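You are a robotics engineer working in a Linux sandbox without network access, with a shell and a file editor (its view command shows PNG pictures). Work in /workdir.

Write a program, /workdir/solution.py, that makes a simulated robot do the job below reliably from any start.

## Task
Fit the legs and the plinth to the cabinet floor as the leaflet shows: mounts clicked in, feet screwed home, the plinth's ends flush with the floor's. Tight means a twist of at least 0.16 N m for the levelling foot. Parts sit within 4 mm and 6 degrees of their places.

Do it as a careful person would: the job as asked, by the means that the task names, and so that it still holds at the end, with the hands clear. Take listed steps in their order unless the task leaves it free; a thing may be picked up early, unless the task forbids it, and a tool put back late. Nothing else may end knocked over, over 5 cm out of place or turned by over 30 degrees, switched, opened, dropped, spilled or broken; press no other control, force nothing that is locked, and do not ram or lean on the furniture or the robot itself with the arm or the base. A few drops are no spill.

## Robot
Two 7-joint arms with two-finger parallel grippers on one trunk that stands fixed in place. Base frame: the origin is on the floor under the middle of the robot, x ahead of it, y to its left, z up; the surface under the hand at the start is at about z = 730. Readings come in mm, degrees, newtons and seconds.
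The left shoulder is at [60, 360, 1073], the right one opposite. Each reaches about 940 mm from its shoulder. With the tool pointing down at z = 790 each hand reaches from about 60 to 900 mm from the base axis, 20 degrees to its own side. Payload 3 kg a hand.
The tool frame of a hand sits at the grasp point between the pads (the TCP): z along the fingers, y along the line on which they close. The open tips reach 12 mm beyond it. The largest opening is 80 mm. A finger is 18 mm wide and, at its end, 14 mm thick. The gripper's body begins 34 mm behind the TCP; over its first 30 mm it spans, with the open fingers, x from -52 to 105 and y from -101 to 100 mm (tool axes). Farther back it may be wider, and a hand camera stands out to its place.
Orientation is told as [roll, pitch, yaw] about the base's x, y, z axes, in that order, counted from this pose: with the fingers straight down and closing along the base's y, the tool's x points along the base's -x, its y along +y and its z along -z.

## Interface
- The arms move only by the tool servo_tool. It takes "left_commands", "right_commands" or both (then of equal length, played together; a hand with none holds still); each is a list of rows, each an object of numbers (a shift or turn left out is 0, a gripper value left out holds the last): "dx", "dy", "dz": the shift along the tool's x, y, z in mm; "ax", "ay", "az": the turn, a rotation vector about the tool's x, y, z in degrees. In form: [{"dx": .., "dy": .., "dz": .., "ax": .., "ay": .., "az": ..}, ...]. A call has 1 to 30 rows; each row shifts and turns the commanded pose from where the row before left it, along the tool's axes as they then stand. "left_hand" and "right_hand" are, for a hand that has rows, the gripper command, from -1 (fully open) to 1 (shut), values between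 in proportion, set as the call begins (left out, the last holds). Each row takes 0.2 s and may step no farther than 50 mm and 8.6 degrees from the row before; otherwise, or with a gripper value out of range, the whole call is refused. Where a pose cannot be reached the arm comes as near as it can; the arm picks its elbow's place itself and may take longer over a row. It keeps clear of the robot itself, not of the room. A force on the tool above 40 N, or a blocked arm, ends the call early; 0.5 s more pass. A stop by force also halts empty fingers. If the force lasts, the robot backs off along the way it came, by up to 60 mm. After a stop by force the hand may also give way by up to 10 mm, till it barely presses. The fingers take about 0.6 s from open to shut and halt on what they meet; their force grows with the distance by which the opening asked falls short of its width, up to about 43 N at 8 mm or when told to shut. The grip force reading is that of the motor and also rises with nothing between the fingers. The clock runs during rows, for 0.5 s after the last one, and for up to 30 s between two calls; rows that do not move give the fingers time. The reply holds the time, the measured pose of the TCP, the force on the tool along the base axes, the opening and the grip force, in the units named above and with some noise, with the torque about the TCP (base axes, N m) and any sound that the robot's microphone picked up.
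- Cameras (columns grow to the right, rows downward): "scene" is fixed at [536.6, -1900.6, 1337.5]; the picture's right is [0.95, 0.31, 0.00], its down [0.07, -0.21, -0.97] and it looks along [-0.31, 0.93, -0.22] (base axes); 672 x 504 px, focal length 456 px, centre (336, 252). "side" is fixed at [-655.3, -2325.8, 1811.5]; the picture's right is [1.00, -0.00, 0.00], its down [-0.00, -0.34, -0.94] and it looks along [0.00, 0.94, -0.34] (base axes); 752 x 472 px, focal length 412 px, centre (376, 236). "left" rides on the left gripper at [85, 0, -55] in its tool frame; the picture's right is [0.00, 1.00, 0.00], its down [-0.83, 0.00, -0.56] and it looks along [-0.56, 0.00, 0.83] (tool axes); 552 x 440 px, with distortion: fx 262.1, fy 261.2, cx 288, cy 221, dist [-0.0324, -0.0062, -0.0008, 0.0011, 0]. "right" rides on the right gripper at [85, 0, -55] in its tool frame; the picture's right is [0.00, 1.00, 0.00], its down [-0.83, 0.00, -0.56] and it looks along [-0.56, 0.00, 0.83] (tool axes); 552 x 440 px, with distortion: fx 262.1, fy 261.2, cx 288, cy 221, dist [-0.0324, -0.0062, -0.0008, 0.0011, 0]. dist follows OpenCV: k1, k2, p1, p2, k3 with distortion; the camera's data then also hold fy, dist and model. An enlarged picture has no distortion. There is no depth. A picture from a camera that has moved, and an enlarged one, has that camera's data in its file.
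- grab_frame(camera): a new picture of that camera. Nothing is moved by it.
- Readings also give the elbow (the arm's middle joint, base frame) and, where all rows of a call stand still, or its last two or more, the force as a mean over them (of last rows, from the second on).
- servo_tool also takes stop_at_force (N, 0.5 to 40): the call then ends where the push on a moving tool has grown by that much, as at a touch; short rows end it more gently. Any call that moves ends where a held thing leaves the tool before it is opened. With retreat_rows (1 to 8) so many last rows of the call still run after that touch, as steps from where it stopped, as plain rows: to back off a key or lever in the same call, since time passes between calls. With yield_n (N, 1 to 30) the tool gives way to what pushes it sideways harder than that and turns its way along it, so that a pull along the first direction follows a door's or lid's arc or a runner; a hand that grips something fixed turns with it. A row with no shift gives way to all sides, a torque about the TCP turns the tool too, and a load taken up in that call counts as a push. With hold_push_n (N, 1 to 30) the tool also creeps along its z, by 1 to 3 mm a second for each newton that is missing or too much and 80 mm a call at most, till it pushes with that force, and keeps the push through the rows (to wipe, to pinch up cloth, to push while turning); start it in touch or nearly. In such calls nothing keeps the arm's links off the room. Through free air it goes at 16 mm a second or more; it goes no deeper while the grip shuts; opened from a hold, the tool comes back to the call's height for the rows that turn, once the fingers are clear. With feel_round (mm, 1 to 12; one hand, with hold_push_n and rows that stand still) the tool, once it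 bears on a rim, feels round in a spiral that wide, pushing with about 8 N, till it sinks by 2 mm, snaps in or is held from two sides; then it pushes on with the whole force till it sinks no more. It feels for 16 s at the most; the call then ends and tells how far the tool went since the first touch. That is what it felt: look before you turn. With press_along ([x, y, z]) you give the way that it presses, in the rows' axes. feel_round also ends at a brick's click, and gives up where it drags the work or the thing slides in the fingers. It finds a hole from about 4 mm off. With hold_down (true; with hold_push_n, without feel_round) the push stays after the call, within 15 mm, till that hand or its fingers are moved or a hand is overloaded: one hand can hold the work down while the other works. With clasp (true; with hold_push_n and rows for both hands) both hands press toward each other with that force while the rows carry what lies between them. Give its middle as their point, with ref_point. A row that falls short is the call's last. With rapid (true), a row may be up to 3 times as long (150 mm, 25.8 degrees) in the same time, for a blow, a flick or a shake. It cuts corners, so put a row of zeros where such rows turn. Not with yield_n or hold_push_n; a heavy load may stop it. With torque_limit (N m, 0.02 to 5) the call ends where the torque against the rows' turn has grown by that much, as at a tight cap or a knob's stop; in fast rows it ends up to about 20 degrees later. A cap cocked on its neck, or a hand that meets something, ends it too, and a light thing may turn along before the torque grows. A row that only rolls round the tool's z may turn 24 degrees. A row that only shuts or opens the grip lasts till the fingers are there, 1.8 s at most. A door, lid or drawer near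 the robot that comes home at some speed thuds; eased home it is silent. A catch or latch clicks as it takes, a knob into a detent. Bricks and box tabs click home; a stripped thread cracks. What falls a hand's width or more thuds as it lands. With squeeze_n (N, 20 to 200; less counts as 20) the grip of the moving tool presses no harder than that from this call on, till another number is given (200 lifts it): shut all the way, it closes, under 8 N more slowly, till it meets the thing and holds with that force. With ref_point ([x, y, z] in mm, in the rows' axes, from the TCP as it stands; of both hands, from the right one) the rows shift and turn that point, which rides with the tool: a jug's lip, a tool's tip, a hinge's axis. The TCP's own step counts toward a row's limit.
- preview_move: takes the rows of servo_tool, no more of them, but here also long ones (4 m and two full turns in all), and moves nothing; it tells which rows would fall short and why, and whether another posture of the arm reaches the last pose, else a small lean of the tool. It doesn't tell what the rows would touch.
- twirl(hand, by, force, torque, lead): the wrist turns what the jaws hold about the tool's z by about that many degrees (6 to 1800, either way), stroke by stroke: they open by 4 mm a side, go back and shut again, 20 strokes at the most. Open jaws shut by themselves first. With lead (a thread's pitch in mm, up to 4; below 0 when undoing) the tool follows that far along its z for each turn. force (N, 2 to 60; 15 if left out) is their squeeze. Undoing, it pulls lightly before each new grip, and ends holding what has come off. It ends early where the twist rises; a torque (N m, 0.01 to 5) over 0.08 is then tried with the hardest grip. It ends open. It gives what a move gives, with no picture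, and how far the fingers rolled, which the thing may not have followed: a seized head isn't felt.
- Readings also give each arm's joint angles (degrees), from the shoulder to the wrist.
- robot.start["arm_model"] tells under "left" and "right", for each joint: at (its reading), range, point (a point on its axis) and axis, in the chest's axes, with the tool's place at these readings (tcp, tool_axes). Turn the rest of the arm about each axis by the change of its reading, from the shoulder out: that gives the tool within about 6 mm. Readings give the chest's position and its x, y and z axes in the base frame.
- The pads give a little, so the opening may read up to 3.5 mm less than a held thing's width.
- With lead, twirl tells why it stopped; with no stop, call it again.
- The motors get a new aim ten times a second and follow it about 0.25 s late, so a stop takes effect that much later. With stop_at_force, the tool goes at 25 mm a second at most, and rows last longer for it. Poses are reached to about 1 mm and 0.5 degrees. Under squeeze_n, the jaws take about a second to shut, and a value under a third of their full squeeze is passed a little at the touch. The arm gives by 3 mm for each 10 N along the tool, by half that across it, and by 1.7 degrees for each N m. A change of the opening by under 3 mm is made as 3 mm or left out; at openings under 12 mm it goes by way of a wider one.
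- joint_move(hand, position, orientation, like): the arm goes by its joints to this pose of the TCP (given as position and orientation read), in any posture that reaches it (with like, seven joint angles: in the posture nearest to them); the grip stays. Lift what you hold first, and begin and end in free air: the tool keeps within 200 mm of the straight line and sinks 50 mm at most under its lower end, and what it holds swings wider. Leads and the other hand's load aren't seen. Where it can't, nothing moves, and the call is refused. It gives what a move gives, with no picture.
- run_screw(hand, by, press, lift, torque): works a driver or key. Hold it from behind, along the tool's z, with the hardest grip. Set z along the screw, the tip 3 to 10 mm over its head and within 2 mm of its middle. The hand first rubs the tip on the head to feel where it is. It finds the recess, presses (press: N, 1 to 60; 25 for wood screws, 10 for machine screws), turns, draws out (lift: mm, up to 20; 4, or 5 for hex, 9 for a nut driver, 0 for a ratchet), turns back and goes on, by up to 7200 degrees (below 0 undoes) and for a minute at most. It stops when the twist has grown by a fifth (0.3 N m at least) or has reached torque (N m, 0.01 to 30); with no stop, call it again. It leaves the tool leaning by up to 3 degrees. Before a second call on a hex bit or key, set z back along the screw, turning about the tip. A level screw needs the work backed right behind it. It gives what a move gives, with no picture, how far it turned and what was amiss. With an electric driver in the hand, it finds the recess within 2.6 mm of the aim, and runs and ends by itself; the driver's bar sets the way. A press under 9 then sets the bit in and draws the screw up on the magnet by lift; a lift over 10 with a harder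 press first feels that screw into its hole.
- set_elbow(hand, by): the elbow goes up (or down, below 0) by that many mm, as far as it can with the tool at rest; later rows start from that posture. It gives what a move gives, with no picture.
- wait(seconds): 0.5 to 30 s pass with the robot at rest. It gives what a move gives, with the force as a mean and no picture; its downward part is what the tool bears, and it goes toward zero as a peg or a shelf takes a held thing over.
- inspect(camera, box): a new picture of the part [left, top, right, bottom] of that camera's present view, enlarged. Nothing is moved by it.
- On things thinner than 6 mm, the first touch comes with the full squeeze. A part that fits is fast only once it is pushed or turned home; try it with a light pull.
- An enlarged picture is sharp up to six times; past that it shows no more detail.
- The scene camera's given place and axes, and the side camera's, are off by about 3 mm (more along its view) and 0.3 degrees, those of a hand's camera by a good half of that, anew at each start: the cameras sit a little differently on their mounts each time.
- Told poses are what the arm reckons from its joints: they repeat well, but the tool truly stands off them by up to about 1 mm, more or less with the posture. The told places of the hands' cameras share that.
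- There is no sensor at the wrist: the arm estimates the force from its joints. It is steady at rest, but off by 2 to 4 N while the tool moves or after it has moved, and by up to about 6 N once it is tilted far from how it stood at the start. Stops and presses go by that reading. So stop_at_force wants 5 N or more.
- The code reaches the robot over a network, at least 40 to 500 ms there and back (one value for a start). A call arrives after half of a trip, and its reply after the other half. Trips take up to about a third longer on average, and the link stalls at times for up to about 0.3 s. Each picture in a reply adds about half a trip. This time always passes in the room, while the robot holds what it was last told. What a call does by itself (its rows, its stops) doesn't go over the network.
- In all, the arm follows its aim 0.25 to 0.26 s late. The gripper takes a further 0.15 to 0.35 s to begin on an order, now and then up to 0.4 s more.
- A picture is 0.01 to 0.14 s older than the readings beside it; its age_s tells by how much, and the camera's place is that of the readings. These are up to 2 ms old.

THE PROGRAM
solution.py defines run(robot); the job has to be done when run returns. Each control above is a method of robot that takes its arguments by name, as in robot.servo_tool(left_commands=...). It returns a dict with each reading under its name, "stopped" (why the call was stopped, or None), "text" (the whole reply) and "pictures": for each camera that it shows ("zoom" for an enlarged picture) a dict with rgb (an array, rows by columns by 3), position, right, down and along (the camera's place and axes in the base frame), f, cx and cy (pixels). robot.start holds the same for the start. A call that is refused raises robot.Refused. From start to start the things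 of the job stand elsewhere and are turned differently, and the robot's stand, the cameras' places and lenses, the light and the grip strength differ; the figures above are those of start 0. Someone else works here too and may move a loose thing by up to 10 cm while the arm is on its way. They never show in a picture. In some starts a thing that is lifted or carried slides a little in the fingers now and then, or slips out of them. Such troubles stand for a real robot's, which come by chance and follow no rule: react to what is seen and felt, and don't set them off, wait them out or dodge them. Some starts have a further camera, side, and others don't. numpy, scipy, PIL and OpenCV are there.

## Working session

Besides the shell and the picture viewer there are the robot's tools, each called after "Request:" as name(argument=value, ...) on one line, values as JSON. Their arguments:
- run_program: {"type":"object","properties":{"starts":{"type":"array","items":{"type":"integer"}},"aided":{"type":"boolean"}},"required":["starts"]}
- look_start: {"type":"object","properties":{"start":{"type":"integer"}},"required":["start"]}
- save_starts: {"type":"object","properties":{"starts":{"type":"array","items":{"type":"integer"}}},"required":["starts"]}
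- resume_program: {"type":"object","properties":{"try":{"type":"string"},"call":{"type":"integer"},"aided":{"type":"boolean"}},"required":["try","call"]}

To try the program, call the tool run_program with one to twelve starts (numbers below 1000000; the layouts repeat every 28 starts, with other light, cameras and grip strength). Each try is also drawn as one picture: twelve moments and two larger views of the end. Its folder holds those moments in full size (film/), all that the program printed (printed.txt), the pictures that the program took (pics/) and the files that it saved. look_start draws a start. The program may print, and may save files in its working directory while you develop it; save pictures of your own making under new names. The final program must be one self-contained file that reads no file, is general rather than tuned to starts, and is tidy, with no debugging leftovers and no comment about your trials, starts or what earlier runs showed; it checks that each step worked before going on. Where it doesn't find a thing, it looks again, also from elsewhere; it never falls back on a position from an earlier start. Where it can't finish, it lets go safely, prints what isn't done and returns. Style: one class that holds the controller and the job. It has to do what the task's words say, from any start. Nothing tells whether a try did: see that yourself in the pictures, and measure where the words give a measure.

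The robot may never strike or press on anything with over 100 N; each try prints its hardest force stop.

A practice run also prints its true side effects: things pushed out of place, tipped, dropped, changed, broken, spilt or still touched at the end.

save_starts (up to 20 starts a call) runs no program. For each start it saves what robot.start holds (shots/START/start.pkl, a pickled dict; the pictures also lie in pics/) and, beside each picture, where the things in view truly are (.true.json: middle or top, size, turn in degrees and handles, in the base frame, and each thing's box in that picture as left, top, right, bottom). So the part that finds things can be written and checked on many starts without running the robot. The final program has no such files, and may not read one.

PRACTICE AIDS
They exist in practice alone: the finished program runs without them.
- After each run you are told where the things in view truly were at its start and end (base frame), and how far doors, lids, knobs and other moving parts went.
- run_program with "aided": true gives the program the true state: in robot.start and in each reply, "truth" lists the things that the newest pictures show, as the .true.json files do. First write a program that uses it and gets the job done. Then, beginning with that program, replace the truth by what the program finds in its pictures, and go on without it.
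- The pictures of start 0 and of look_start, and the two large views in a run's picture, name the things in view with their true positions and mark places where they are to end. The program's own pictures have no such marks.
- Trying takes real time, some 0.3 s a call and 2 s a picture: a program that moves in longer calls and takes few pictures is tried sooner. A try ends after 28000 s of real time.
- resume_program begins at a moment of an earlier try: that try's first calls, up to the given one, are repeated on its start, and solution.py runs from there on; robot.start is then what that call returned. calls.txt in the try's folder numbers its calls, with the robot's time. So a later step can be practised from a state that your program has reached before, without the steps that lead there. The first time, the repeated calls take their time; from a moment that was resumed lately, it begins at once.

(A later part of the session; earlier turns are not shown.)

```bash
cd /workdir; cat dev/p5_ctrl.py | sed -n 800,1120p
```

```text
    # ------------------------------------------------------------ fitting

    def support(self, seat):
        """The thing that takes the held part on this seat."""
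        return self.fitted[seat].get(FITS[self.held.kind].on, self.floor)

    def see_support(self, view, seat, above):
        """Fits the pose of what takes the held part, which in this pose partly hides it; None if it isn't seen."""
        under, stack = self.support(seat), self.fitted[seat]
        view.blockers += [(SHAPES[self.held.kind], above)]
        view.blockers += placed(thing for other in self.fitted if other is not stack for thing in other.values())
        view.blockers += [(SHAPES["clip"], shifted(self.homes("clip", seat)[0], -2 * Z))] * ("clip" in stack)
        slack = [0.05, 0.05, 0.3, 3, 3, 3] if under is self.floor else [0.3, 0.3, 0.5, 3, 3, 3]
        at, score = best_fit([view], "seated mount" if under.kind == "mount" else under.kind, [under.pose], slack)
        dbg_fit(view, "seat", "seated mount" if under.kind == "mount" else under.kind, at, score, under.pose)  #DBG
        return at if score > SURE[under.kind] - 0.08 else None

    def sight(self, seat):
        """Sees the held part and its seat in one picture, so that the camera's errors cancel; returns the home."""
        held, under = self.held, self.support(seat)
        for attempt in range(4):
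            home = self.bring(self.homes(held.kind, seat), FITS[held.kind].rim + 35, 30 + 12 * (attempt // 2))
            rim = home[:3, 3] + (21 * Z if under.kind == "mount" else 0)
            part = apply(self.tool() @ held.grip, SHAPES[held.kind].middle * (held.kind != "leg"))
            view, grip = self.look((rim + part) / 2, 125), held.grip
            self.see_held(view)
            at = self.see_support(view, seat, self.tool() @ held.grip)
            if at is not None and distance(grip, held.grip) < 6 and angle(grip, held.grip) < 7:
                return shifted(home, apply(at @ inverse(under.pose), rim) - rim)
        for thing in list(self.fitted[seat].values())[-1:]:
            thing.seen = False
        raise RuntimeError(f"the seat for a {held.kind} wasn't seen")

    def side_viewpoints(self, target, under, ray):
        """Poses from which the idle hand sees a point from low down, across another line of sight."""
        other, room, options, sight = OTHER[self.hand], self.room(), [], unit(ray * [1, 1, 0])
        blockers = placed(thing for thing in self.standing() if thing is not under and thing is not self.floor)
        blockers.append((box_body(PALM_BOXES), self.tool()))
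        points = target + np.c_[np.tile(circle(18, sides=6), (2, 1)), np.repeat([-8, 8], 6)]
        for slope, bearing, away in product((10, 17, 25), range(0, 360, 15), (320, 390)):
            tool, toward = viewpoint(target, away, slope, bearing), turn(Z, bearing) @ X
            aslant, inward = abs(toward @ sight), toward[1] * SIDE[self.hand]
            if aslant < 0.72 and inward > 0.2 and self.strain(other, tool) < np.inf:
                covered = blocked(Record(pose=tool @ CAMERA, blockers=blockers), points).mean()
                cost = 10 * covered + 3 * aslant + slope / 20 + away / 200 - inward
                options.append((self.strain(other, tool) + cost, tool))
        options.sort(key=lambda option: option[0])
        return (tool for _, tool in options if self.crowding(room, other, tool, 80) == 0)

    def post_idle_hand(self, tool):
        """Takes the idle hand to a pose while the working hand stays where it is. False if there is no way."""
        hand, self.hand = self.hand, OTHER[self.hand]
        try:
            return self.go_over(tool, 80)
        finally:
            self.hand = hand

    def way_home(self, view, seat, rim):
        """The held part's pose in a picture, the way from there to its home and the ray of the look; None if unseen."""
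        held, tool = self.held, self.tool()
        starts = [tool @ pose(turn(Y, swing)) @ held.grip for swing in (0, 3, -3)]
        part, score = best_fit([view], held.kind, starts, [0.05, 5, 0.05, 2.5, 2.5, 2.5], tool[:3, :3])
        dbg_fit(view, "line", held.kind, part, score, tool @ held.grip)  #DBG
        at = self.see_support(view, seat, part) if score > SURE[held.kind] - 0.12 else None
        if at is None:
            return None
        home, ray = at @ inverse(self.support(seat).pose) @ self.homes(held.kind, seat)[0], unit(rim - view.pose[:3, 3])
        return Record(part=part, way=(home - part)[:3, 3], ray=ray, across=unit(np.cross(Z, ray)))

    def from_side(self, seat, rim, ray):
        """The way home as the idle hand sees it across another line of sight, or None."""
        for tool in islice(self.side_viewpoints(rim, self.support(seat), ray), 0, 20, 4):
            seen = self.post_idle_hand(tool) and self.way_home(self.look(rim, 75, OTHER[self.hand]), seat, rim)
            if seen:
                return seen
            self.setbacks.append(tool)
        return None

    def line_up(self, seat):
        """The way from the held part to the rim of its seat, by two looks that cross."""
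        held = self.held
        rim = self.homes(held.kind, seat)[0][:3, 3] + (21 * Z if FITS[held.kind].on == "mount" else 0)
        own = self.look(rim, 110)
        self.see_held(own)
        front, side = self.way_home(own, seat, rim), self.from_side(seat, rim, own.pose[:3, 2])
        if not side:
            raise RuntimeError(f"the {held.kind} and its seat weren't seen from the side")
        if not front: dbg("second side")  #DBG
        front = front or self.from_side(seat, rim, side.ray) or Record(way=0 * X, across=np.cross(side.across, Z))
        lines = [front.across, side.across, np.cross(side.ray, side.across)]
        shares = [line @ seen.way for line, seen in zip(lines, (front, side, side))]
        held.grip[:3, :3] = self.tool()[:3, :3].T @ side.part[:3, :3]
        way = np.linalg.solve(lines, shares) + FITS[held.kind].rim * Z
        dbg(f"way {np.round(way, 2).tolist()} {'' if front.way.any() else 'NO FRONT'} lean {lean(side.part):.1f}")  #DBG
        return way

    def gone_in(self):
        """Whether the held part, on which the hand bears, has sunk into its seat; it may have slid in the fingers."""
        held, fit = self.held, FITS[self.held.kind]
        self.check_grip()
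        dbg(f"enter {held.kind} {np.round((self.tool() @ held.grip - held.pose)[:3, 3], 2).tolist()} (rim {fit.rim}) {self.force()}")  #DBG
        for again in (False, True):
            if again:
                self.ease()
                self.see_held()
            if (self.tool() @ held.grip - held.pose)[2, 3] < fit.rim - fit.bite * (1 if again else 2):
                return True
        return False

    def approach(self, seat, aside=0 * X):
        """Takes the held part to just above its seat; its pose then stands for its home."""
        held = self.held
        held.pose = shifted(self.sight(seat), aside)
        on_rim = shifted(held.pose @ inverse(held.grip), FITS[held.kind].rim * Z)
        self.move(shifted(on_rim, 16 * Z), shifted(on_rim, 5 * Z), step=10)

    def insert(self, seat):
        """Gets the held mount, leg or foot into its seat. A foot that has caught its thread is never pulled off."""
        held, rim = self.held, FITS[self.held.kind].rim
        for attempt in range(8):
            if not attempt or held.kind == "mount":
                self.approach(seat, 0.3 * attempt * turn(Z, 137 * attempt) @ X)
            else:
                way = self.line_up(seat)
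                if way[2] > -2:
                    self.lower(shifted(self.aim[self.hand], -10 * Z), 1)
                    return
                held.pose, held.stack = pose(held.pose[:3, :3], (self.tool() @ held.grip)[:3, 3] + way - rim * Z), None
            if attempt < 7:
                goal = held.pose @ inverse(held.grip)
                self.hover(shifted(goal, (rim + 5) * Z), 0.17 if held.kind == "leg" else 0.3)
                held.stack, self.sounds = self.fitted[seat] if held.kind == "foot" else None, ""
                any(self.lower(shifted(goal, -4 * Z), 1) < rim + 1.5 for _ in range(2))
                if self.gone_in():
                    return
                self.rise(5)
        raise RuntimeError(f"the {held.kind} found no way in")

    def lever_off(self, side):
        """Frees a clip that has caught on its mount's rim, without a pull on the mount: it is rolled over one side."""
        clip, across = self.held, self.floor.pose[:3, 1]
        start = shifted(pose(self.aim[self.hand][:3, :3], self.tool()[:3, 3]), -3 * Z)
        pivot = apply(inverse(start), (start @ clip.grip)[:3, 3] + 15 * side * across)
        rolled = turned(start, turn(np.cross(Z, across), (9 + lean(start @ clip.grip)) * side), pivot)
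        for goal in (start, rolled, shifted(rolled, 7 * Z), shifted(start, 9 * Z)):
            self.servo(self.path([goal], 1.5, 1), touching=True)

    def slip_on(self, seat):
        """Gets the held clip onto its mount. It catches wherever it first touches, so it is centred by sight before."""
        clip, fit, centres, misses = self.held, FITS["clip"], [], 0
        for _ in range(30):
            way = self.line_up(seat)
            off, self.sounds = np.abs(way[:2]).max(), ""
            if way[2] > -0.6:
                clip.stack = self.fitted[seat]
                if off < 0.32 + 0.03 * misses or way[2] > fit.bite:
                    self.bear_down(fit.push)
                    self.press(fit.push, 12, 1.5)
                    if self.gone_in():
                        return
                self.lever_off(np.copysign(1, way @ self.floor.pose[:3, 1]))
                centres, misses = [], misses + 1
                continue
            centres.append((self.tool() @ clip.grip)[:3, 3] + way - fit.rim * Z)
            clip.pose, clip.stack = pose(clip.pose[:3, :3], np.mean(centres, 0)), None
            on_rim = shifted(clip.pose @ inverse(clip.grip), fit.rim * Z)
            if way[2] < -2.2 or off > 0.13 + 0.02 * len(centres) or angle(on_rim, self.tool()) > 1:
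                self.hover(shifted(on_rim, 1.4 * Z), 0.2)
            else:
                self.servo(self.path([shifted(self.aim[self.hand], (way[2] - 1.5) * Z)], 0.3), touching=True)
            clip.stack = self.fitted[seat]
        raise RuntimeError("the clip found no way onto its mount")

    def centre_on_foot(self):
        """Lets go of the foot on its leg and stands the tool on its axis, as it is seen from two opposite sides."""
        foot, seen = self.held, []
        disc = apply(self.tool() @ foot.grip, 8 * Z)
        self.set_fingers(66)
        for yaw in self.wrist_midway(self.hand, disc) + np.array([-90, 90]):
            self.move(tool_pose(disc, yaw), step=5)
            view, start = self.look(disc, 100), pose(position=disc - 8 * Z)
            at, score = best_fit([view], "foot", [start], [0.05, 0.05, 0.01, 3, 3, 3])
            dbg_fit(view, "centre", "foot", at, score, start)  #DBG
            if score < SEEN["foot"]:
                raise RuntimeError("a foot doesn't stand on its leg")
            seen.append(at[:2, 3])
        self.hover(tool_pose([*np.mean(seen, 0), disc[2]], yaw), 0.3)

    def screw_home(self):
        """Screws in the foot that stands between the fingers; True if it has come tight."""
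        self.centre_on_foot()
        for _ in range(5):
            stopped = self.command("twirl", hand=self.hand, by=720, force=10, torque=FOOT_TWIST, lead=FOOT_PITCH)
            self.aim[self.hand] = self.tool()
            if stopped:
                return "torque" in stopped
        return False

    def drive(self, seat):
        """Pushes or screws the held part home, and with it the mount under it, and lets go."""
        held, stack = self.held, self.fitted[seat]
        held.stack, stack[held.kind] = stack, held
        mount = stack["mount"]
        push = FITS[held.kind if mount.fast else "mount"].push
        if self.force()[2] < 10:
            self.bear_down(push)
        self.press(push, 10)
        if not mount.fast and "snap" not in self.sounds:
            self.press(push, 2, 3)
        dbg(f"pressed {np.round((self.tool() @ held.grip - held.pose)[:3, 3], 2)} {self.force()} {self.sounds}")  #DBG
        mount.fast = mount.fast or "snap" in self.sounds or held is not mount or held.tries > 0
        if not held.fast and held.kind == "foot":
            self.ease()
            held.fast = self.screw_home()
            dbg(f"screwed {np.round((self.tool() @ held.grip - held.pose)[:3, 3], 2)}")  #DBG
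        held.tries += 1
        self.release()

    def secure(self, seat):
        """Looks whether the newest part on a seat sits right. One that is high or not fast is driven home again."""
        stack = self.fitted[seat]
        thing = list(stack.values())[-1]
        kind, tool = thing.kind, thing.pose @ inverse(thing.grip)
        if kind == "foot":
            near = thing.hand == self.hand and apart(tool[:3, 3], self.tool()[:3, 3]) < 10
            tool = tool_pose(apply(thing.pose, 8 * Z), yaw_and_tilt(self.tool() if near else tool)[0])
        for height, slack in ((65, [1, 1, 2, 1, 1, 7]), (95, [4, 4, 4, 3, 3, 7])):
            self.travel(thing.hand, shifted(tool, height * Z), 80 if height > 65 else thing.width + 10)
            view = self.look(middle(thing), 115)
            view.blockers += placed(other for other in [self.floor] + self.assembly() if other is not thing)
            at, score = best_fit([view], kind, [shifted(thing.pose, dz * Z) for dz in (0, 7, 14, 21)], slack)
            dbg_fit(view, "fitted", kind, at, score, thing.pose)  #DBG
            if score > SURE[kind] - 0.1:
                break
        if score < SEEN[kind] or (kind == "mount" and apart(at[:3, 3], thing.pose[:3, 3]) > 5):
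            del stack[kind]
            for other in list(stack.values())[-1:]:
                other.seen = False
            raise RuntimeError(f"a {kind} isn't in its seat")
        high = max(at[2, 3] - thing.pose[2, 3], 0)
        thing.seen = high < min(1.5 + thing.tries, 5)
        may_have_caught = kind == "clip" or kind == "foot" and thing.tries < 3
        if high > FITS[kind].rim - 1 and not may_have_caught and stack.get(FITS[kind].on, thing).fast:
            thing.pose = at
            self.loose.append(stack.pop(kind))
        elif not (thing.seen and all(part.fast for part in stack.values())):
            thing.fast, thing.seen, self.sounds = thing.fast and (thing.seen or kind in ("clip", "leg")), False, ""
            home, thing.pose = thing.pose, shifted(thing.pose, high * Z)
            try:
                self.grip(Record(thing=thing, hand=thing.hand, tool=shifted(tool, high * Z), back=Z, width=thing.width,
                                 opening=thing.width + 14, firm=True))
            finally:
                thing.pose = home
            if kind == "clip" and high > FITS[kind].rim - FITS[kind].bite:
                del stack[kind]
                self.slip_on(seat)
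            self.drive(seat)

    def fit_part(self, kind):
        """One try to fit the next part of a kind, or to bring one to where it can be taken."""
        seats = [seat for seat in (FRONT if kind == "clip" else range(len(SEATS))) if kind not in self.fitted[seat]]
        homes, slant = self.homes(kind, seats[0]), FITS[kind].slant
        things = [thing for thing in self.loose if thing.kind == kind]
        if not things:
            raise RuntimeError(f"no {kind} was seen")
        fallen = [thing for thing in self.loose if (np.abs(middle(thing) - middle(self.floor)) < [105, 165, 150]).all()]
        if any(thing.kind != kind for thing in fallen):
            return self.make_way(fallen)
        things = fallen or things

        def targets(thing):
            return homes + [home @ pose(turn(Z, 90)) for home in homes if kind == "mount" and not thing.pegs_known]

        plans = [plan for plan in (self.plan(thing, targets(thing), slant) for thing in things) if plan]
        if not plans:
            place = homes[0][:3, 3]
            crowd = [other for other in self.loose if other.kind != kind and apart(middle(other), place) < 160]
            if crowd and any(self.plan(each, targets(each), slant, room=self.room(crowd + [each])) for each in things):
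                dbg(f"crowd {[(t.kind, np.round(middle(t)).tolist()) for t in crowd]}")  #DBG
                crowd.sort(key=lambda other: apart(middle(other), place) - 5 * middle(other)[2])
                return self.make_way(crowd)
            hands = tuple(hand for hand in HANDS if apart(self.shoulder[hand], place) < 785)
            return self.make_way(things, hands or HANDS)
        plan = min(plans, key=lambda plan: plan.cost)
        thing = plan.thing
        if not self.pick(plan, targets(thing), slant):
            return
        if kind == "mount" and not thing.pegs_known:
            self.see_pegs()
        room = self.room()
        costs = {seat: self.placing(room, self.hand, thing.grip, thing.width, self.homes(kind, seat))[0]
                 for seat in seats}
        seat = min(seats, key=lambda seat: costs[seat] + (seat in FRONT))
        if costs[seat] == np.inf:
            return self.set_down(self.table_poses(thing, [self.hand], [np.eye(3)]))
        thing.fast, thing.seen, thing.tries = kind in ("clip", "leg"), False, 0
        if kind == "clip":
            self.approach(seat)
            self.slip_on(seat)
        else:
            self.insert(seat)
        self.drive(seat)

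    def bring_near(self):
        """Fetches one leg or foot that would be out of reach once the legs stand in the way. False if there is none."""
        later = [Record(kind=kind, pose=self.homes(kind, seat)[0])
                 for kind in ("leg", "foot") for seat in range(len(SEATS))]
        room = self.room(self.loose, later)
        plans = [(thing, self.plan(thing, [], FITS[thing.kind].slant, room=room))
                 for thing in self.loose if thing.moves < 2]
        awkward = [thing for thing, plan in plans if not plan or plan.cost > 3]
        dbg(f"awkward {[(t.kind, np.round(middle(t)).tolist(), p and round(p.cost, 1)) for t, p in plans if not p or p.cost > 2]}")  #DBG
        awkward.sort(key=lambda thing: (thing.kind != "leg", middle(thing)[0]))
        return any(self.fetch(thing) for thing in awkward)
```

```bash
cd /workdir; cat dev/p4_plan.py dev/p6_plinth.py dev/p7_work.py dev/p9_run.py
```

```text
# ---------------------------------------------------------------- room for the hand

MARGINS = {14: 0.0, 8: 0.5, 4: 1.5, 2: 4.0}

# Where a part may be gripped firmly enough to fit it: a point, the closing line (None: any across its axis), the
# width and a cost.
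FIRM_GRIPS = {
    "mount": [((0, 0, 14.5), axis, 30, 0) for axis in (X, Y)],
    "clip": [((0, 0, 9), Y, 37.4, 0)],
    "leg": [((0, 0, 66), None, 29, 0), ((0, 0, 48), None, 29, 0.7), ((0, 0, 32), None, 29, 1.5)],
    "foot": [((0, 0, 8), None, 46, 0)],
    "plinth": [((0, y, 69), X, 10, abs(y) / 20) for y in range(-120, 121, 20)],
}
# Where else it may be gripped only to move it.
ROUGH_GRIPS = {
    "mount": [(off * np.cross(Z, axis) + 1.5 * Z, axis, 52, 4 + abs(off) / 10)
              for axis in (X, Y) for off in (0, -16, 16)]
             + [((0, 0, -6), X, 40, 7)] + [((x, 0, -6), Y, 7.8, 7) for x in (-16, 16)],
    "clip": [((13.4, 0, 9), X, 64, 5), ((30.4, 0, 27), Y, 31.7, 5), ((44, 0, 9), Y, 31.7, 5)]
            + [((x, y, 9), Z, 18, 5) for x, y in ((-17, 0), (0, -17), (0, 17))],
    "leg": [((0, 0, 10), axis, 22, 4) for axis in (X, Y)],
    "foot": [((0, 0, -9), None, 17.6, 5)] + [((*point, 8), Z, 15.7, 5) for point in circle(19, sides=8)],
}
SKEW = 14

# The leans at which a part may be let go on the table; from most of them it tips over into a more upright rest.
LEANS = {"mount": (0, 27, 45, 60, 105, 118), "clip": (0, 25, 45, 90), "leg": (0, 90), "foot": (0, 39, 55, 90, 100)}


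def box_points(boxes, spacing):
    clouds = []
    for box in boxes:
        steps = [np.linspace(low, high, int((high - low) / spacing) + 2) for low, high in box.reshape(3, 2)]
        grid = np.stack(np.meshgrid(*steps), -1).reshape(-1, 3)
        clouds.append(grid[((grid == box[::2]) | (grid == box[1::2])).any(1)])
    return np.vstack(clouds)


@lru_cache(maxsize=None)
def finger_points(gap):
    return box_points(finger_boxes(gap), 4)


PALM = np.vstack([box_points(PALM_BOXES, 8)] + [np.c_[circle(46), np.full(32, z)] for z in range(-200, -105, 10)])
HULL = np.vstack([box_points(PALM_BOXES, 300), PALM[-320::4]])
BOWL = np.array([turn(Z, yaw) @ turn(Y, dip) @ X for dip in range(0, 91, 10) for yaw in range(0, 360, 10 + dip // 3)])


def headroom(tools):
    """How far above the table the hand, short of its fingers, is in one pose or in each of several."""
    return (tools[..., 2, :3] @ HULL.T).min(-1) + tools[..., 2, 3] - TABLE


def wrist_centre(tool, shoulder):
    """Where the forearm ends: beside the tool's axis, on the side of the shoulder."""
    hub = tool[:3, 3] - 207 * tool[:3, 2]
    return hub + 88 * unit(shoulder - hub - (shoulder - hub) @ tool[:3, 2] * tool[:3, 2])


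def wrist_bend(tool, reach):
    """How many degrees the tool points above the line of the forearm, with the elbow up and the wrist at that reach."""
    stretch = np.linalg.norm(reach)
    dip = np.degrees(np.arccos((393 ** 2 + stretch ** 2 - 327 ** 2) / (2 * 393 * stretch))) + 12
    above = turn(unit(np.array([-reach[1], reach[0], 0])), dip - 90) @ reach / stretch
    return np.degrees(np.arcsin(above @ tool[:3, 2]))


def arm_points(tool, shoulder):
    """Points on the hand behind the fingers, on the wrist and under the end of the forearm."""
    wrist = wrist_centre(tool, shoulder)
    inward = unit(unit(shoulder - wrist) + 0.15 * Z)
    across = unit(np.cross(tool[:3, 2], inward))
    centres = wrist + np.array([-45 * across, 0 * across, 45 * across, 60 * inward, 120 * inward])
    return np.vstack([apply(tool, PALM), (centres[:, None] + 56 * BOWL).reshape(-1, 3)])


def height_maps(centre, bodies):
    """The height of all that stands on the table, and the same grown sideways by each margin.

    Beyond the workplace round the centre, the room counts as taken.
    """
    heights = np.where(np.abs(GRID_Y - centre[1]) > 600, TABLE + 240, TABLE) + 700 * (GRID_X[:, None] > centre[0] + 400)
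    heights = heights.astype(np.float32)
    for body, at in bodies:
        for solid in body.solids:
            points = apply(at, solid.corners)
            rows, columns = cells(points)
            box = np.s_[rows.min():rows.max() + 1, columns.min():columns.max() + 1]
            top = np.full(heights[box].shape, points[:, 2].max())
            for normal, offset in zip(solid.normals @ at[:3, :3].T, solid.offsets):
                if normal[2] > 0.2:
                    rest = offset + normal @ at[:3, 3] - normal[0] * GRID_X[box[0], None] - normal[1] * GRID_Y[box[1]]
                    top = np.minimum(top, rest / normal[2])
            heights[box] = np.maximum(heights[box], top * footprint(points)[box])
    discs = {margin: cv2.getStructuringElement(cv2.MORPH_ELLIPSE, (margin + 1, margin + 1)) for margin in MARGINS}
    return {0: heights, **{margin: cv2.dilate(heights, disc) for margin, disc in discs.items()}}


def crowding(room, points):
    """The cost of the margin that these points keep from everything; endless if they keep none."""
    under = cells(points)
    return next((cost for margin, cost in MARGINS.items() if (points[:, 2] > room[margin][under] + 1).all()), np.inf)


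def closing_lines(thing, axis, skewed):
    """The directions, either way round, in which the fingers may close on a part: square to it or skewed."""
    rotation = thing.pose[:3, :3]
    if axis is not None:
        lines = [rotation @ axis, -rotation @ axis]
    else:
        level = unit(np.cross(rotation[:, 2], Z)) if 1 < lean(thing.pose) < 179 else rotation[:, 0]
        lines = [turn(rotation[:, 2], degrees) @ level for degrees in range(0, 360, 15)]
    if skewed:
        others = [other for other in rotation.T[2 * (axis is None):] if abs(other @ lines[0]) < 0.5]
        lines = [unit(line + np.tan(np.radians(skew)) * other)
                 for line in lines for other in others for skew in (-SKEW, SKEW)]
    return [line for line in lines if abs(line[2]) < 0.55]


def grasps(thing, most_slant):
    """The ways to grip a part: firm ones that far off its axis at most, or with None any.

    Back is the way out; spots are the places on the pads (tool x and z) where the grip may lie.
    """
    up, grips = thing.pose[:3, 2], [(*grip, True) for grip in FIRM_GRIPS[thing.kind]]
    spots = [(0, z) for z in (0, 3, 6, 8.5, 11.5)]
    if most_slant is None:
        grips += [(*grip, False) for grip in ROUGH_GRIPS[thing.kind]]
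        spots += [(7, 5), (-7, 5), (7, 10.5), (-7, 10.5)] + [(0, 15), (0, 18), (0, 20)] * (thing.kind == "leg")
    for (point, axis, width, cost, firm), skewed in product(grips, (False, True)[:1 + (most_slant is None)]):
        for closing in closing_lines(thing, axis, skewed):
            back = unit(Z - closing[2] * closing)
            coaxial = np.degrees(np.arctan2(np.cross(back, up) @ closing, back @ up))
            for pitch in wrapped(coaxial, 7.5) + np.arange(-60, 61, 7.5):
                along = turn(closing, pitch) @ -back
                slant = np.degrees(np.arccos(np.clip(-along @ up, -1, 1)))
                tool = pose(np.c_[np.cross(closing, along), closing, along], apply(thing.pose, point))
                hides_seat = bool(most_slant) and thing.kind == "clip" and tool[:3, 0] @ thing.pose[:3, 0] > 0
                if slant <= (most_slant or 180) and headroom(tool) > -12:
                    yield Record(tool=tool, back=back, width=width + 5 * skewed, firm=firm and not skewed, spots=spots,
                                 cost=cost + 5 * skewed + 5 * hides_seat + 0.03 * slant + 4 * abs(closing[2]))


def grips_cleanly(thing, tool, grasp):
    """Whether the hand comes down round a part, and closes, without touching it anywhere but at the grip."""
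    points = np.vstack([finger_points(grasp.width + 2), finger_points(min(grasp.width + 14, 80)),
                        PALM[PALM[:, 2] > -60]])
    local = inverse(thing.pose)
    points = apply(local @ tool, points[np.linalg.norm(points, axis=1) < 90])
    return not hidden(SHAPES[thing.kind].solids, points, 1e5 * local[:3, :3] @ grasp.back, grow=0.8).any()


def straightenings(thing):
    """The turns in which a part may be let go on the table: ever less upright ones, and at last the present one."""
    rotation, now = thing.pose[:3, :3], lean(thing.pose)
    axes = [unit(np.cross(rotation[:, 2], Z))] if 5 < now < 172 else [rotation[:, 0], rotation[:, 1]]
    leans = [then for then in LEANS[thing.kind] if then < now - 20]
    return [[turn(axis, now - then) @ rotation for axis in axes] for then in leans] + [[rotation]]


def free_run(room, thing, way):
    """How far a part can slide along a level way before it meets something."""
    skin = apply(thing.pose, SHAPES[thing.kind].skin)
    buried = [np.sum(room[0][cells(skin + far * way)] > skin[:, 2] + 5) for far in range(0, 81, 5)]
    return 5 * next((index for index, count in enumerate(buried[1:]) if count > buried[0] + 3), 16)


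def shoves(thing, way, length):
    """The cost, start and run of each way to move a part with shut fingers: push it from behind or stroke its top."""
    skin, centre = apply(thing.pose, SHAPES[thing.kind].skin), middle(thing)
    low, top = np.sort(skin[:, 2])[[0, -1]]
    behind = centre + (((skin - centre) @ way).min() - 19) * way
    crest = skin[skin[:, 2] > top - 3]
    crest = crest.mean(0) + max(((crest - crest.mean(0)) @ way).max() - 9, 0) * way
    tilts = [0 * X] + [turn(Z, bearing) @ X * tilt for tilt in (30, 45) for bearing in range(0, 360, 30)]
    for yaw, tilt in product(range(0, 360, 30), tilts):
        tool = tool_pose((0, 0, 0), yaw, tilt)
        tips = apply(tool, finger_points(0))
        for height in (low + 6, centre[2], top - 10):
            yield (height - low) / 10, shifted(tool, np.r_[behind[:2], height + 12]), (length + 5) * way
        yield 8, shifted(tool, crest + 3 * Z - tips[tips[:, 2] < tips[:, 2].min() + 1].mean(0)), 28 * way - 15 * Z

    # ------------------------------------------------------------ the plinth

    def plinth_homes(self):
        centre = np.mean([self.fitted[seat]["mount"].pose[:3, 3] for seat in FRONT], 0)
        return [pose(self.floor.pose[:3, :3], centre) @ pose(turn(Z, yaw), (-CHANNEL, 0, PLATE + 3.1))
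                for yaw in (0, 180)]

    def see_plinth(self, expected):
        """The plinth's pose at the clips, by how it stands to one of them in the idle hand's view from the front."""
        viewer, room = OTHER[self.hand], self.room()
        along = max(SEATS[seat][1] * SIDE[viewer] for seat in FRONT) * SIDE[viewer]
        clip = self.plinth_homes()[0] @ pose(turn(Z, 180), (CHANNEL, along, -3.1))
        target = np.r_[clip[0, 3] - CHANNEL, clip[1, 3] + 20 * SIDE[viewer], (clip[2, 3] + expected[2, 3]) / 2 + 35]
        options = [(bearing / 15 + slope / 30 + away / 200, viewpoint(target, away, slope, -bearing * SIDE[viewer]))
                   for slope, bearing, away in product((35, 45, 55, 65), (22, 32, 45, 58), (330, 400))]
        pivot = pose(position=69 * Z)
        starts = [expected @ pivot @ pose(turn(X, swing)) @ inverse(pivot)
                  for swing in (0, 1.5, -1.5, 3, -3, 5, -5, 8, -8, 12, -12)]
        for _ in range(12):
            tool = min(options, key=lambda option: option[0] + self.strain(viewer, option[1])
                       + 3 * self.crowding(room, viewer, option[1], 80))[1]
            if not self.post_idle_hand(tool):
                continue
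            wide, close = self.look(hand=viewer), self.look(target, 170, viewer)
            hands = close.blockers
            wide.blockers = close.blockers = hands + placed(self.fitted[seat]["clip"] for seat in FRONT)
            at, score = best_fit([wide, close], "plinth", starts, [5, 0.2, 0.1, 0.02, 6, 6], enough=SURE["plinth"])
            for view in (wide, close): dbg_fit(view, "plinth", "plinth", at, score, expected)  #DBG
            close.blockers = hands + placed(thing for thing in self.assembly() if thing.kind != "clip")
            close.blockers.append((SHAPES["plinth"], at))
            seen, sure = best_fit([close], "clip", [clip], [0.02] * 4 + [3, 3])
            dbg_fit(close, "plinth", "clip", seen, sure, clip)  #DBG
            if score > SEEN["plinth"] and sure > SEEN["clip"]:
                return shifted(at, (clip - seen)[:3, 3])
            self.setbacks.append(tool)
        raise RuntimeError("the plinth wasn't seen at its clips")

    def plinth_misses(self, at):
        """How far the plinth stands out along the floor, and how far it lies above the channels' bottoms."""
        dbg(f"plinth misses {np.round(apply(inverse(self.plinth_homes()[0]), at[:3, 3]), 1).tolist()} lean {lean(at):.1f}")  #DBG
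        return apply(inverse(self.plinth_homes()[0]), at[:3, 3])[1:]

    def take_plinth(self):
        """Looks at the plinth from just above it and lifts it out of its stand, or out of the clips."""
        plinth, homes = self.plinth, self.plinth_homes()
        room = self.room([plinth])
        plan = self.plan(plinth, homes, 46, room=room)
        if plan:
            dbg_plan(plan)  #DBG
            self.travel(plan.hand, shifted(plan.tool, 65 * plan.back), 80)
            view = self.look()
            starts = [plinth.pose @ pose(turn(Z, yaw)) for yaw in (0, 1, -1)]
            at, score = best_fit([view], "plinth", starts, [0.05, 0.05, 1, 4, 4, 0.5])
            dbg_fit(view, "stand", "plinth", at, score, plinth.pose)  #DBG
            if score < SEEN["plinth"]:
                self.setbacks.append(plan.tool)
                raise RuntimeError("the plinth isn't where it was")
            plinth.pose, self.stand = at, self.stand if plinth.in_clips else at
            plan = self.plan(plinth, homes, 46, like=plan.tool, room=room)
        if not plan:
            return self.make_way([thing for thing in self.loose if apart(middle(thing), middle(plinth)) < 250])
        if not plinth.in_clips:
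            plinth.taken = plan.tool
        self.take(plan)

    def see_held_plinth(self):
        """Updates the held plinth's pose in the hand; True if it is as expected."""
        plinth, grip = self.held, self.held.grip
        seen = inverse(self.tool()) @ self.see_plinth(self.tool() @ grip)
        swing = turn_between(grip, seen)[1]
        plinth.grip = pose(turn(Y, swing) @ grip[:3, :3], [seen[0, 3], grip[1, 3], seen[2, 3]])
        dbg(f"plinth in hand {np.round((seen - grip)[:3, 3], 1)} {np.round(turn_between(grip, seen), 1)}")  #DBG
        return distance(grip, plinth.grip) < 3 and abs(swing) < 1

    def set_plinth(self):
        """Leans the held plinth on the clips' tall backs, which lines it up with their channels, and pushes it down."""
        plinth, (back, lengthwise) = self.held, self.floor.pose[:3, :2].T
        home, aside = self.bring(self.plinth_homes(), 58), 8 * SPREAD * SIDE[self.hand]
        for attempt in range(4):
            for _ in range(3):
                steady = self.see_held_plinth()
                goal = shifted(home, aside * lengthwise) @ inverse(plinth.grip)
                self.move(shifted(goal, 45 * Z - 5 * back), step=10)
                if steady:
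                    break
            self.move(shifted(goal, 23 * Z - 5 * back), step=4)
            for height in (23, 8):
                self.servo(self.path([shifted(goal, height * Z + (4 + attempt) * back)], 1.5), touching=True)
                dbg(f"plinth {height} {np.round((self.tool() - goal)[:3, 3], 1)} {np.round(turn_between(goal, self.tool()), 1)} {self.force()}")  #DBG
            self.ease()
            self.press(18, 14)
            dbg(f"plinth pressed {np.round((self.tool() - goal)[:3, 3], 1)} {np.round(turn_between(goal, self.tool()), 1)} {self.force()}")  #DBG
            self.ease()
            self.check_grip()
            self.see_held_plinth()
            along, high = self.plinth_misses(self.tool() @ plinth.grip)
            if abs(along) < 1.4 + 0.3 * attempt and high < 2.2 + 0.2 * attempt:
                plinth.pose, plinth.in_clips = shifted(home, along * lengthwise), True
                return self.release()
            aside -= 0.5 * along
            self.move(shifted(goal, 45 * Z), step=4)
        raise RuntimeError("the plinth didn't go into its clips")

    def fit_plinth(self):
        """One try to fit the plinth, and a look whether it sits right with the hand off it."""
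        plinth = self.plinth
        if plinth.in_clips:
            plinth.pose = self.see_plinth(plinth.pose)
            along, high = self.plinth_misses(plinth.pose)
            plinth.seen = abs(along) < 2.8 and high < 3
        if not plinth.seen:
            self.take_plinth()
            if self.held:
                self.set_plinth()

    # ------------------------------------------------------------ the whole job

    def count(self, kind):
        return sum(kind in stack for stack in self.fitted)

    def left_to_do(self):
        done = [thing.kind for thing in self.assembly() if thing.seen and thing.fast]
        left = [kind for kind, count in NEEDED.items() for _ in range(count - done.count(kind))]
        return left + ["plinth"] * (not (self.plinth and self.plinth.seen))

    def advance(self):
        """Does the next step of the job."""
        if self.upset:
            self.recover()
            self.survey()
            self.upset = False
        doubtful = [seat for seat, stack in enumerate(self.fitted)
                    if not all(part.seen and part.fast for part in stack.values())]
        kind = self.left_to_do()[0]
        if doubtful:
            self.secure(doubtful[0])
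        elif kind == "plinth":
            self.fit_plinth()
        elif kind != "leg" or self.count("leg") or not self.bring_near():
            self.fit_part(kind)

    def work(self):
        """Advances till the job is done or no longer gets on; after a setback the table is surveyed again."""
        least, idle = np.inf, 0
        while self.left_to_do() and idle < 30:
            idle = 0 if len(self.left_to_do()) < least else idle + 1
            least = min(least, len(self.left_to_do()))
            dbg_state(self)  #DBG
            try:
                self.advance()
            except (RuntimeError, self.robot.Refused) as trouble:
                print(f"Setback: {trouble}.")
                self.upset = True
        try:
            self.recover()
            self.park()
        except (RuntimeError, self.robot.Refused) as trouble:
            print(f"The hand couldn't be parked: {trouble}.")
        print("Not done: " + ", ".join(self.left_to_do()) if self.left_to_do() else "Done.")


def run(robot):
    Fitter(robot).work()
```

```bash
cd /workdir; sed -n 135,230p runs/049_start70/log.txt | cut -c1-230
```

```text
[  584s]   f074 held clip 0.82 d[0.1, -0.0, 0.0] r[-0.0, -0.4, -0.0]
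[  584s]   f075 line clip 0.82 d[0.0, 0.0, 0.0] r[-0.0, -0.0, -0.0]
[  584s]   f076 seat seated mount 0.87 d[-4.7, -1.1, 1.9] r[0.2, -0.0, -0.1]
[  585s]   f077 line clip 0.81 d[3.3, 0.2, -1.7] r[-0.0, 0.4, 0.0]
[  585s]   f078 seat seated mount 0.87 d[-0.5, -5.1, 0.3] r[-0.1, 0.1, 0.0]
[  585s] way [-0.09, 0.07, -1.5]  lean 0.2
[  589s]   f079 held clip 0.83 d[-0.2, -0.0, -0.5] r[-0.0, -0.2, -0.0]
[  589s]   f080 line clip 0.83 d[-0.0, 0.0, -0.0] r[-0.0, 0.0, -0.0]
[  589s]   f081 seat seated mount 0.89 d[-5.0, -1.1, 1.5] r[0.1, -0.0, -0.2]
[  590s]   f082 line clip 0.81 d[3.5, 0.2, -1.2] r[-0.0, 0.2, 0.0]
[  590s]   f083 seat seated mount 0.95 d[-0.3, -5.3, 0.5] r[-0.1, 0.1, 0.0]
[  590s] way [-0.14, 0.11, -0.09]  lean 0.2
[  598s] enter clip [-0.49, -0.18, -0.31] (rim 21) [-6.9 -3.7 32.7]
[  600s] pressed [-0.47 -0.18 -0.41] [-6.4 -2.9 30. ] 
[  610s]   f084 fitted clip 0.79 d[-0.1, 0.2, 0.5] r[0.2, 0.3, -0.3]
[  610s] awkward [('leg', [729.0, -228.0, 753.0], None), ('foot', [882.0, -120.0, 745.0], None), ('foot', [817.0, -310.0, 754.0], None)]
[  610s] pick leg [729.0, -228.0, 753.0] lean 91 right yaw -165 tilt 15 z 771.9 cost 26.5 real 683
[  618s]   f085 examine leg 0.89 d[-4.2, 0.2, -7.0] r[4.7, -1.3, -1.0]
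[  626s] Setback: the leg isn't between the fingers.
[  651s] unwind right True -112 [-148.   69.  133.  144.  -44.   94.  -73.]
[  656s]    now 4 [ -32.  -41.   -4.  148.   -2.   72. -114.] None
[  670s] strays [('leg', 2504, [725.0, -233.0, 746.0], 84), ('leg', 2267, [730.0, -231.0, 750.0], 94), ('leg', -417, [575.0, 91.0, 766.0], 18), ('leg', 612, [718.0, -209.0, 774.0], 133)]
[  699s]   f086 study leg 0.79 d[3.5, 2.6, -0.6] r[-33.8, 2.6, 15.2]
[  699s]   f087 study leg 0.79 d[3.5, 2.6, -0.6] r[-33.8, 2.6, 15.2]
[  699s] floor [634.2, -50.1, 756.0] yaw -0.1 lean 0.0 plinth [784.3, -48.2, 736.5] yaw 176.0 lean 0.0
[  699s] foot(817,-310,754,l39;1361.59) foot(882,-120,745;0.39) foot(495,-468,745;0.35) foot(477,-268,745;0.32) leg(418,-342,771;0.23) leg(458,-73,770;0.19) leg(722,-448,769;0.19) leg(729,-230,745,l90;2503.82)
[  699s] awkward [('foot', [817.0, -310.0, 754.0], None), ('foot', [882.0, -120.0, 745.0], None), ('leg', [729.0, -230.0, 745.0], None)]
[  699s] pick leg [729.0, -230.0, 745.0] lean 90 right yaw -151 tilt 0 z 765.2 cost 22.6 real 765
[  722s]   f088 examine leg 0.81 d[-4.4, -2.6, -0.1] r[-0.8, -0.5, 0.2]
[  730s]   servo_tool right [751.9, -224.9, 770.8] F[-0.1, 1.0, -0.6] gap 0.0  stopped in row 1 (right hand): the force on the tool passed its limit at 49 N (the readings are from after the stop); the commande
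[  730s] Setback: the leg isn't between the fingers.
[  771s] strays [('leg', 2499, [727.0, -231.0, 746.0], 96), ('leg', 2384, [730.0, -234.0, 746.0], 84), ('leg', -420, [575.0, 91.0, 766.0], 18), ('leg', 596, [718.0, -209.0, 774.0], 133)]
[  797s]   f089 study leg 0.78 d[3.7, 1.9, -1.0] r[50.6, 3.4, 6.3]
[  797s]   f090 study leg 0.78 d[3.7, 1.9, -1.0] r[50.6, 3.4, 6.3]
[  797s] floor [634.2, -50.1, 756.0] yaw -0.1 lean 0.0 plinth [784.3, -48.2, 736.5] yaw 176.0 lean 0.0
[  797s] foot(817,-310,754,l39;1361.59) foot(882,-120,745;0.39) foot(495,-468,745;0.35) foot(477,-268,745;0.32) leg(418,-342,771;0.23) leg(458,-73,770;0.19) leg(722,-448,769;0.19) leg(731,-229,745,l90;2498.79)
[  797s] awkward [('foot', [817.0, -310.0, 754.0], None), ('foot', [882.0, -120.0, 745.0], None), ('leg', [731.0, -229.0, 745.0], None)]
[  797s] pick leg [731.0, -229.0, 745.0] lean 90 right yaw 1 tilt 0 z 764.9 cost 18.2 real 851
[  816s] unwind left True 46 [ 10. -52. -36. 147. -28.  80. -89.]
[  818s]    now 4 [ -32.  -41.   -4.  149.   -2.   72. -114.] None
[  825s]   f091 examine leg 0.87 d[2.0, -2.2, 1.5] r[5.1, 1.6, -0.5]
[  835s] Setback: the leg isn't between the fingers.
[  857s] unwind right True -45 [ -82.  -51.   35.  147.   27.   80. -143.]
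[  860s]    now 4 [ -32.  -41.   -4.  148.   -2.   72. -114.] None
[  874s] strays [('leg', 2221, [730.0, -234.0, 750.0], 94), ('leg', 2171, [724.0, -232.0, 750.0], 96), ('leg', -419, [575.0, 91.0, 766.0], 18), ('leg', 355, [712.0, -211.0, 790.0], 47)]
[  906s]   f092 study leg 0.67 d[-1.2, 6.0, 5.7] r[7.4, -77.2, -155.9]
[  906s]   f093 study leg 0.67 d[-1.2, 6.0, 5.7] r[7.4, -77.2, -155.9]
[  929s] unwind left True 29 [  -7.  -45.  -24.  148.  -17.   75. -100.]
[  930s]    now 4 [ -32.  -41.   -4.  148.   -3.   72. -114.] None
[  935s]   f094 study leg 0.76 d[1.1, 7.6, -3.7] r[4.0, -80.5, -154.3]
[  935s]   f095 study leg 0.76 d[1.1, 7.6, -3.7] r[4.0, -80.5, -154.3]
[  935s] floor [634.2, -50.1, 756.0] yaw -0.1 lean 0.0 plinth [784.3, -48.2, 736.5] yaw 176.0 lean 0.0
[  935s] foot(817,-310,754,l39;1361.59) foot(882,-120,745;0.39) foot(495,-468,745;0.35) foot(477,-268,745;0.32) leg(418,-342,771;0.23) leg(722,-448,769;0.19) leg(458,-73,770;0.19) leg(731,-226,746,l88;2221.46)
[  935s] awkward [('foot', [817.0, -310.0, 754.0], None), ('foot', [882.0, -120.0, 745.0], None), ('leg', [731.0, -226.0, 746.0], None)]
[  935s] pick leg [731.0, -226.0, 746.0] lean 88 right yaw 1 tilt 2 z 764.5 cost 11.4 real 994
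[  956s]   f096 examine leg 0.85 d[-0.0, -2.4, 0.3] r[-1.4, 1.9, -0.2]
[  966s] Setback: the leg isn't between the fingers.
[ 1002s] strays [('leg', 2275, [730.0, -234.0, 750.0], 94), ('leg', -419, [575.0, 91.0, 766.0], 12), ('leg', 372, [714.0, -209.0, 790.0], 47), ('leg', -53, [818.0, -312.0, 766.0], 157)]
[ 1034s]   f097 study leg 0.71 d[-0.5, 6.6, -5.2] r[9.1, 61.5, -164.8]
[ 1034s]   f098 study leg 0.71 d[-0.5, 6.6, -5.2] r[9.1, 61.5, -164.8]
[ 1034s] floor [634.2, -50.1, 756.0] yaw -0.1 lean 0.0 plinth [784.3, -48.2, 736.5] yaw 176.0 lean 0.0
[ 1034s] foot(817,-310,754,l39;1361.59) foot(882,-120,745;0.39) foot(495,-468,745;0.35) foot(477,-268,745;0.32) leg(418,-342,771;0.23) leg(722,-448,769;0.19) leg(458,-73,770;0.19) leg(729,-227,745,l89;2275.14)
[ 1034s] awkward [('foot', [817.0, -310.0, 754.0], None), ('foot', [882.0, -120.0, 745.0], None), ('leg', [729.0, -227.0, 745.0], None)]
[ 1034s] pick leg [729.0, -227.0, 745.0] lean 89 right yaw 0 tilt 1 z 765.0 cost 13.2 real 1102
[ 1055s] unwind left True -23 [ -60.  -43.   19.  148.   14.   74. -130.]
[ 1056s]    now 4 [ -33.  -41.   -3.  149.   -2.   72. -115.] None
[ 1062s]   f099 examine leg 0.84 d[2.9, -1.1, 2.0] r[-2.6, 0.9, -0.7]
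[ 1072s] Setback: the leg isn't between the fingers.
[ 1094s] unwind right True -39 [ -75.  -48.   31.  147.   23.   78. -138.]
[ 1096s]    now 4 [ -32.  -40.   -3.  148.   -2.   72. -114.] None
[ 1110s] strays [('leg', 2299, [732.0, -234.0, 750.0], 94), ('leg', -426, [575.0, 91.0, 766.0], 12), ('leg', 675, [724.0, -213.0, 770.0], 129), ('leg', 368, [741.0, -221.0, 782.0], 157)]
[ 1142s]   f100 study leg 0.72 d[-2.2, 3.1, 0.6] r[14.8, 2.5, -173.7]
[ 1142s]   f101 study leg 0.72 d[-2.2, 3.1, 0.6] r[14.8, 2.5, -173.7]
[ 1142s] floor [634.2, -50.1, 756.0] yaw -0.1 lean 0.0 plinth [784.3, -48.2, 736.5] yaw 176.0 lean 0.0
[ 1142s] foot(817,-310,754,l39;1361.59) foot(882,-120,745;0.39) foot(495,-468,745;0.35) foot(477,-268,745;0.32) leg(418,-342,771;0.23) leg(458,-73,770;0.19) leg(722,-448,769;0.19) leg(730,-230,751,l84;2299.21)
[ 1142s] awkward [('foot', [817.0, -310.0, 754.0], None), ('foot', [882.0, -120.0, 745.0], None), ('leg', [730.0, -230.0, 751.0], None)]
[ 1142s] pick leg [730.0, -230.0, 751.0] lean 84 right yaw -165 tilt 6 z 768.3 cost 16.7 real 1208
[ 1161s] unwind left True -23 [ -60.  -44.   19.  148.   14.   74. -130.]
[ 1162s]    now 4 [ -33.  -41.   -3.  149.   -2.   72. -115.] None
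[ 1169s]   f102 examine leg 0.82 d[-3.4, 0.1, -3.8] r[13.7, 4.9, 1.3]
[ 1178s] Setback: the leg isn't between the fingers.
[ 1217s] strays [('leg', 2468, [730.0, -241.0, 746.0], 86), ('leg', 2399, [722.0, -242.0, 750.0], 76), ('leg', -422, [575.0, 91.0, 766.0], 12), ('leg', 655, [718.0, -211.0, 782.0], 133)]
[ 1251s]   f103 study leg 0.87 d[-0.3, 4.6, -2.2] r[-4.3, -11.2, -172.2]
[ 1251s]   f104 study leg 0.87 d[-0.3, 4.6, -2.2] r[-4.3, -11.2, -172.2]
[ 1251s] floor [634.2, -50.1, 756.0] yaw -0.1 lean 0.0 plinth [784.3, -48.2, 736.5] yaw 176.0 lean 0.0
[ 1251s] foot(817,-310,754,l39;1361.59) foot(882,-120,745;0.39) foot(495,-468,745;0.35) foot(477,-268,745;0.32) leg(418,-342,771;0.23) leg(722,-448,769;0.19) leg(458,-73,770;0.19) leg(730,-237,744,l90;2467.58)
[ 1251s] awkward [('foot', [817.0, -310.0, 754.0], None), ('foot', [882.0, -120.0, 745.0], None), ('leg', [730.0, -237.0, 744.0], None)]
[ 1251s] pick leg [730.0, -237.0, 744.0] lean 90 right yaw -178 tilt 18 z 760.7 cost 21.0 real 1312
[ 1273s] unwind left True -25 [ -62.  -44.   21.  148.   15.   74. -131.]
[ 1274s]    now 4 [ -32.  -40.   -3.  148.   -2.   72. -114.] None
[ 1281s]   f105 examine leg 0.90 d[-3.2, 0.8, 0.9] r[-3.5, -1.6, 0.1]
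[ 1294s] Setback: the leg isn't between the fingers.
[ 1319s] unwind right True -112 [-148.   69.  133.  145.  -44.   94.  -73.]
[ 1324s]    now 4 [ -32.  -40.   -4.  148.   -2.   72. -114.] None
[ 1339s] strays [('leg', 2508, [730.0, -239.0, 746.0], 86), ('leg', 2362, [722.0, -238.0, 750.0], 89), ('leg', -414, [575.0, 91.0, 766.0], 12), ('leg', 743, [720.0, -211.0, 778.0], 129)]
[ 1373s]   f106 study leg 0.87 d[-0.2, 5.6, -0.0] r[-24.2, 79.6, -153.1]
```

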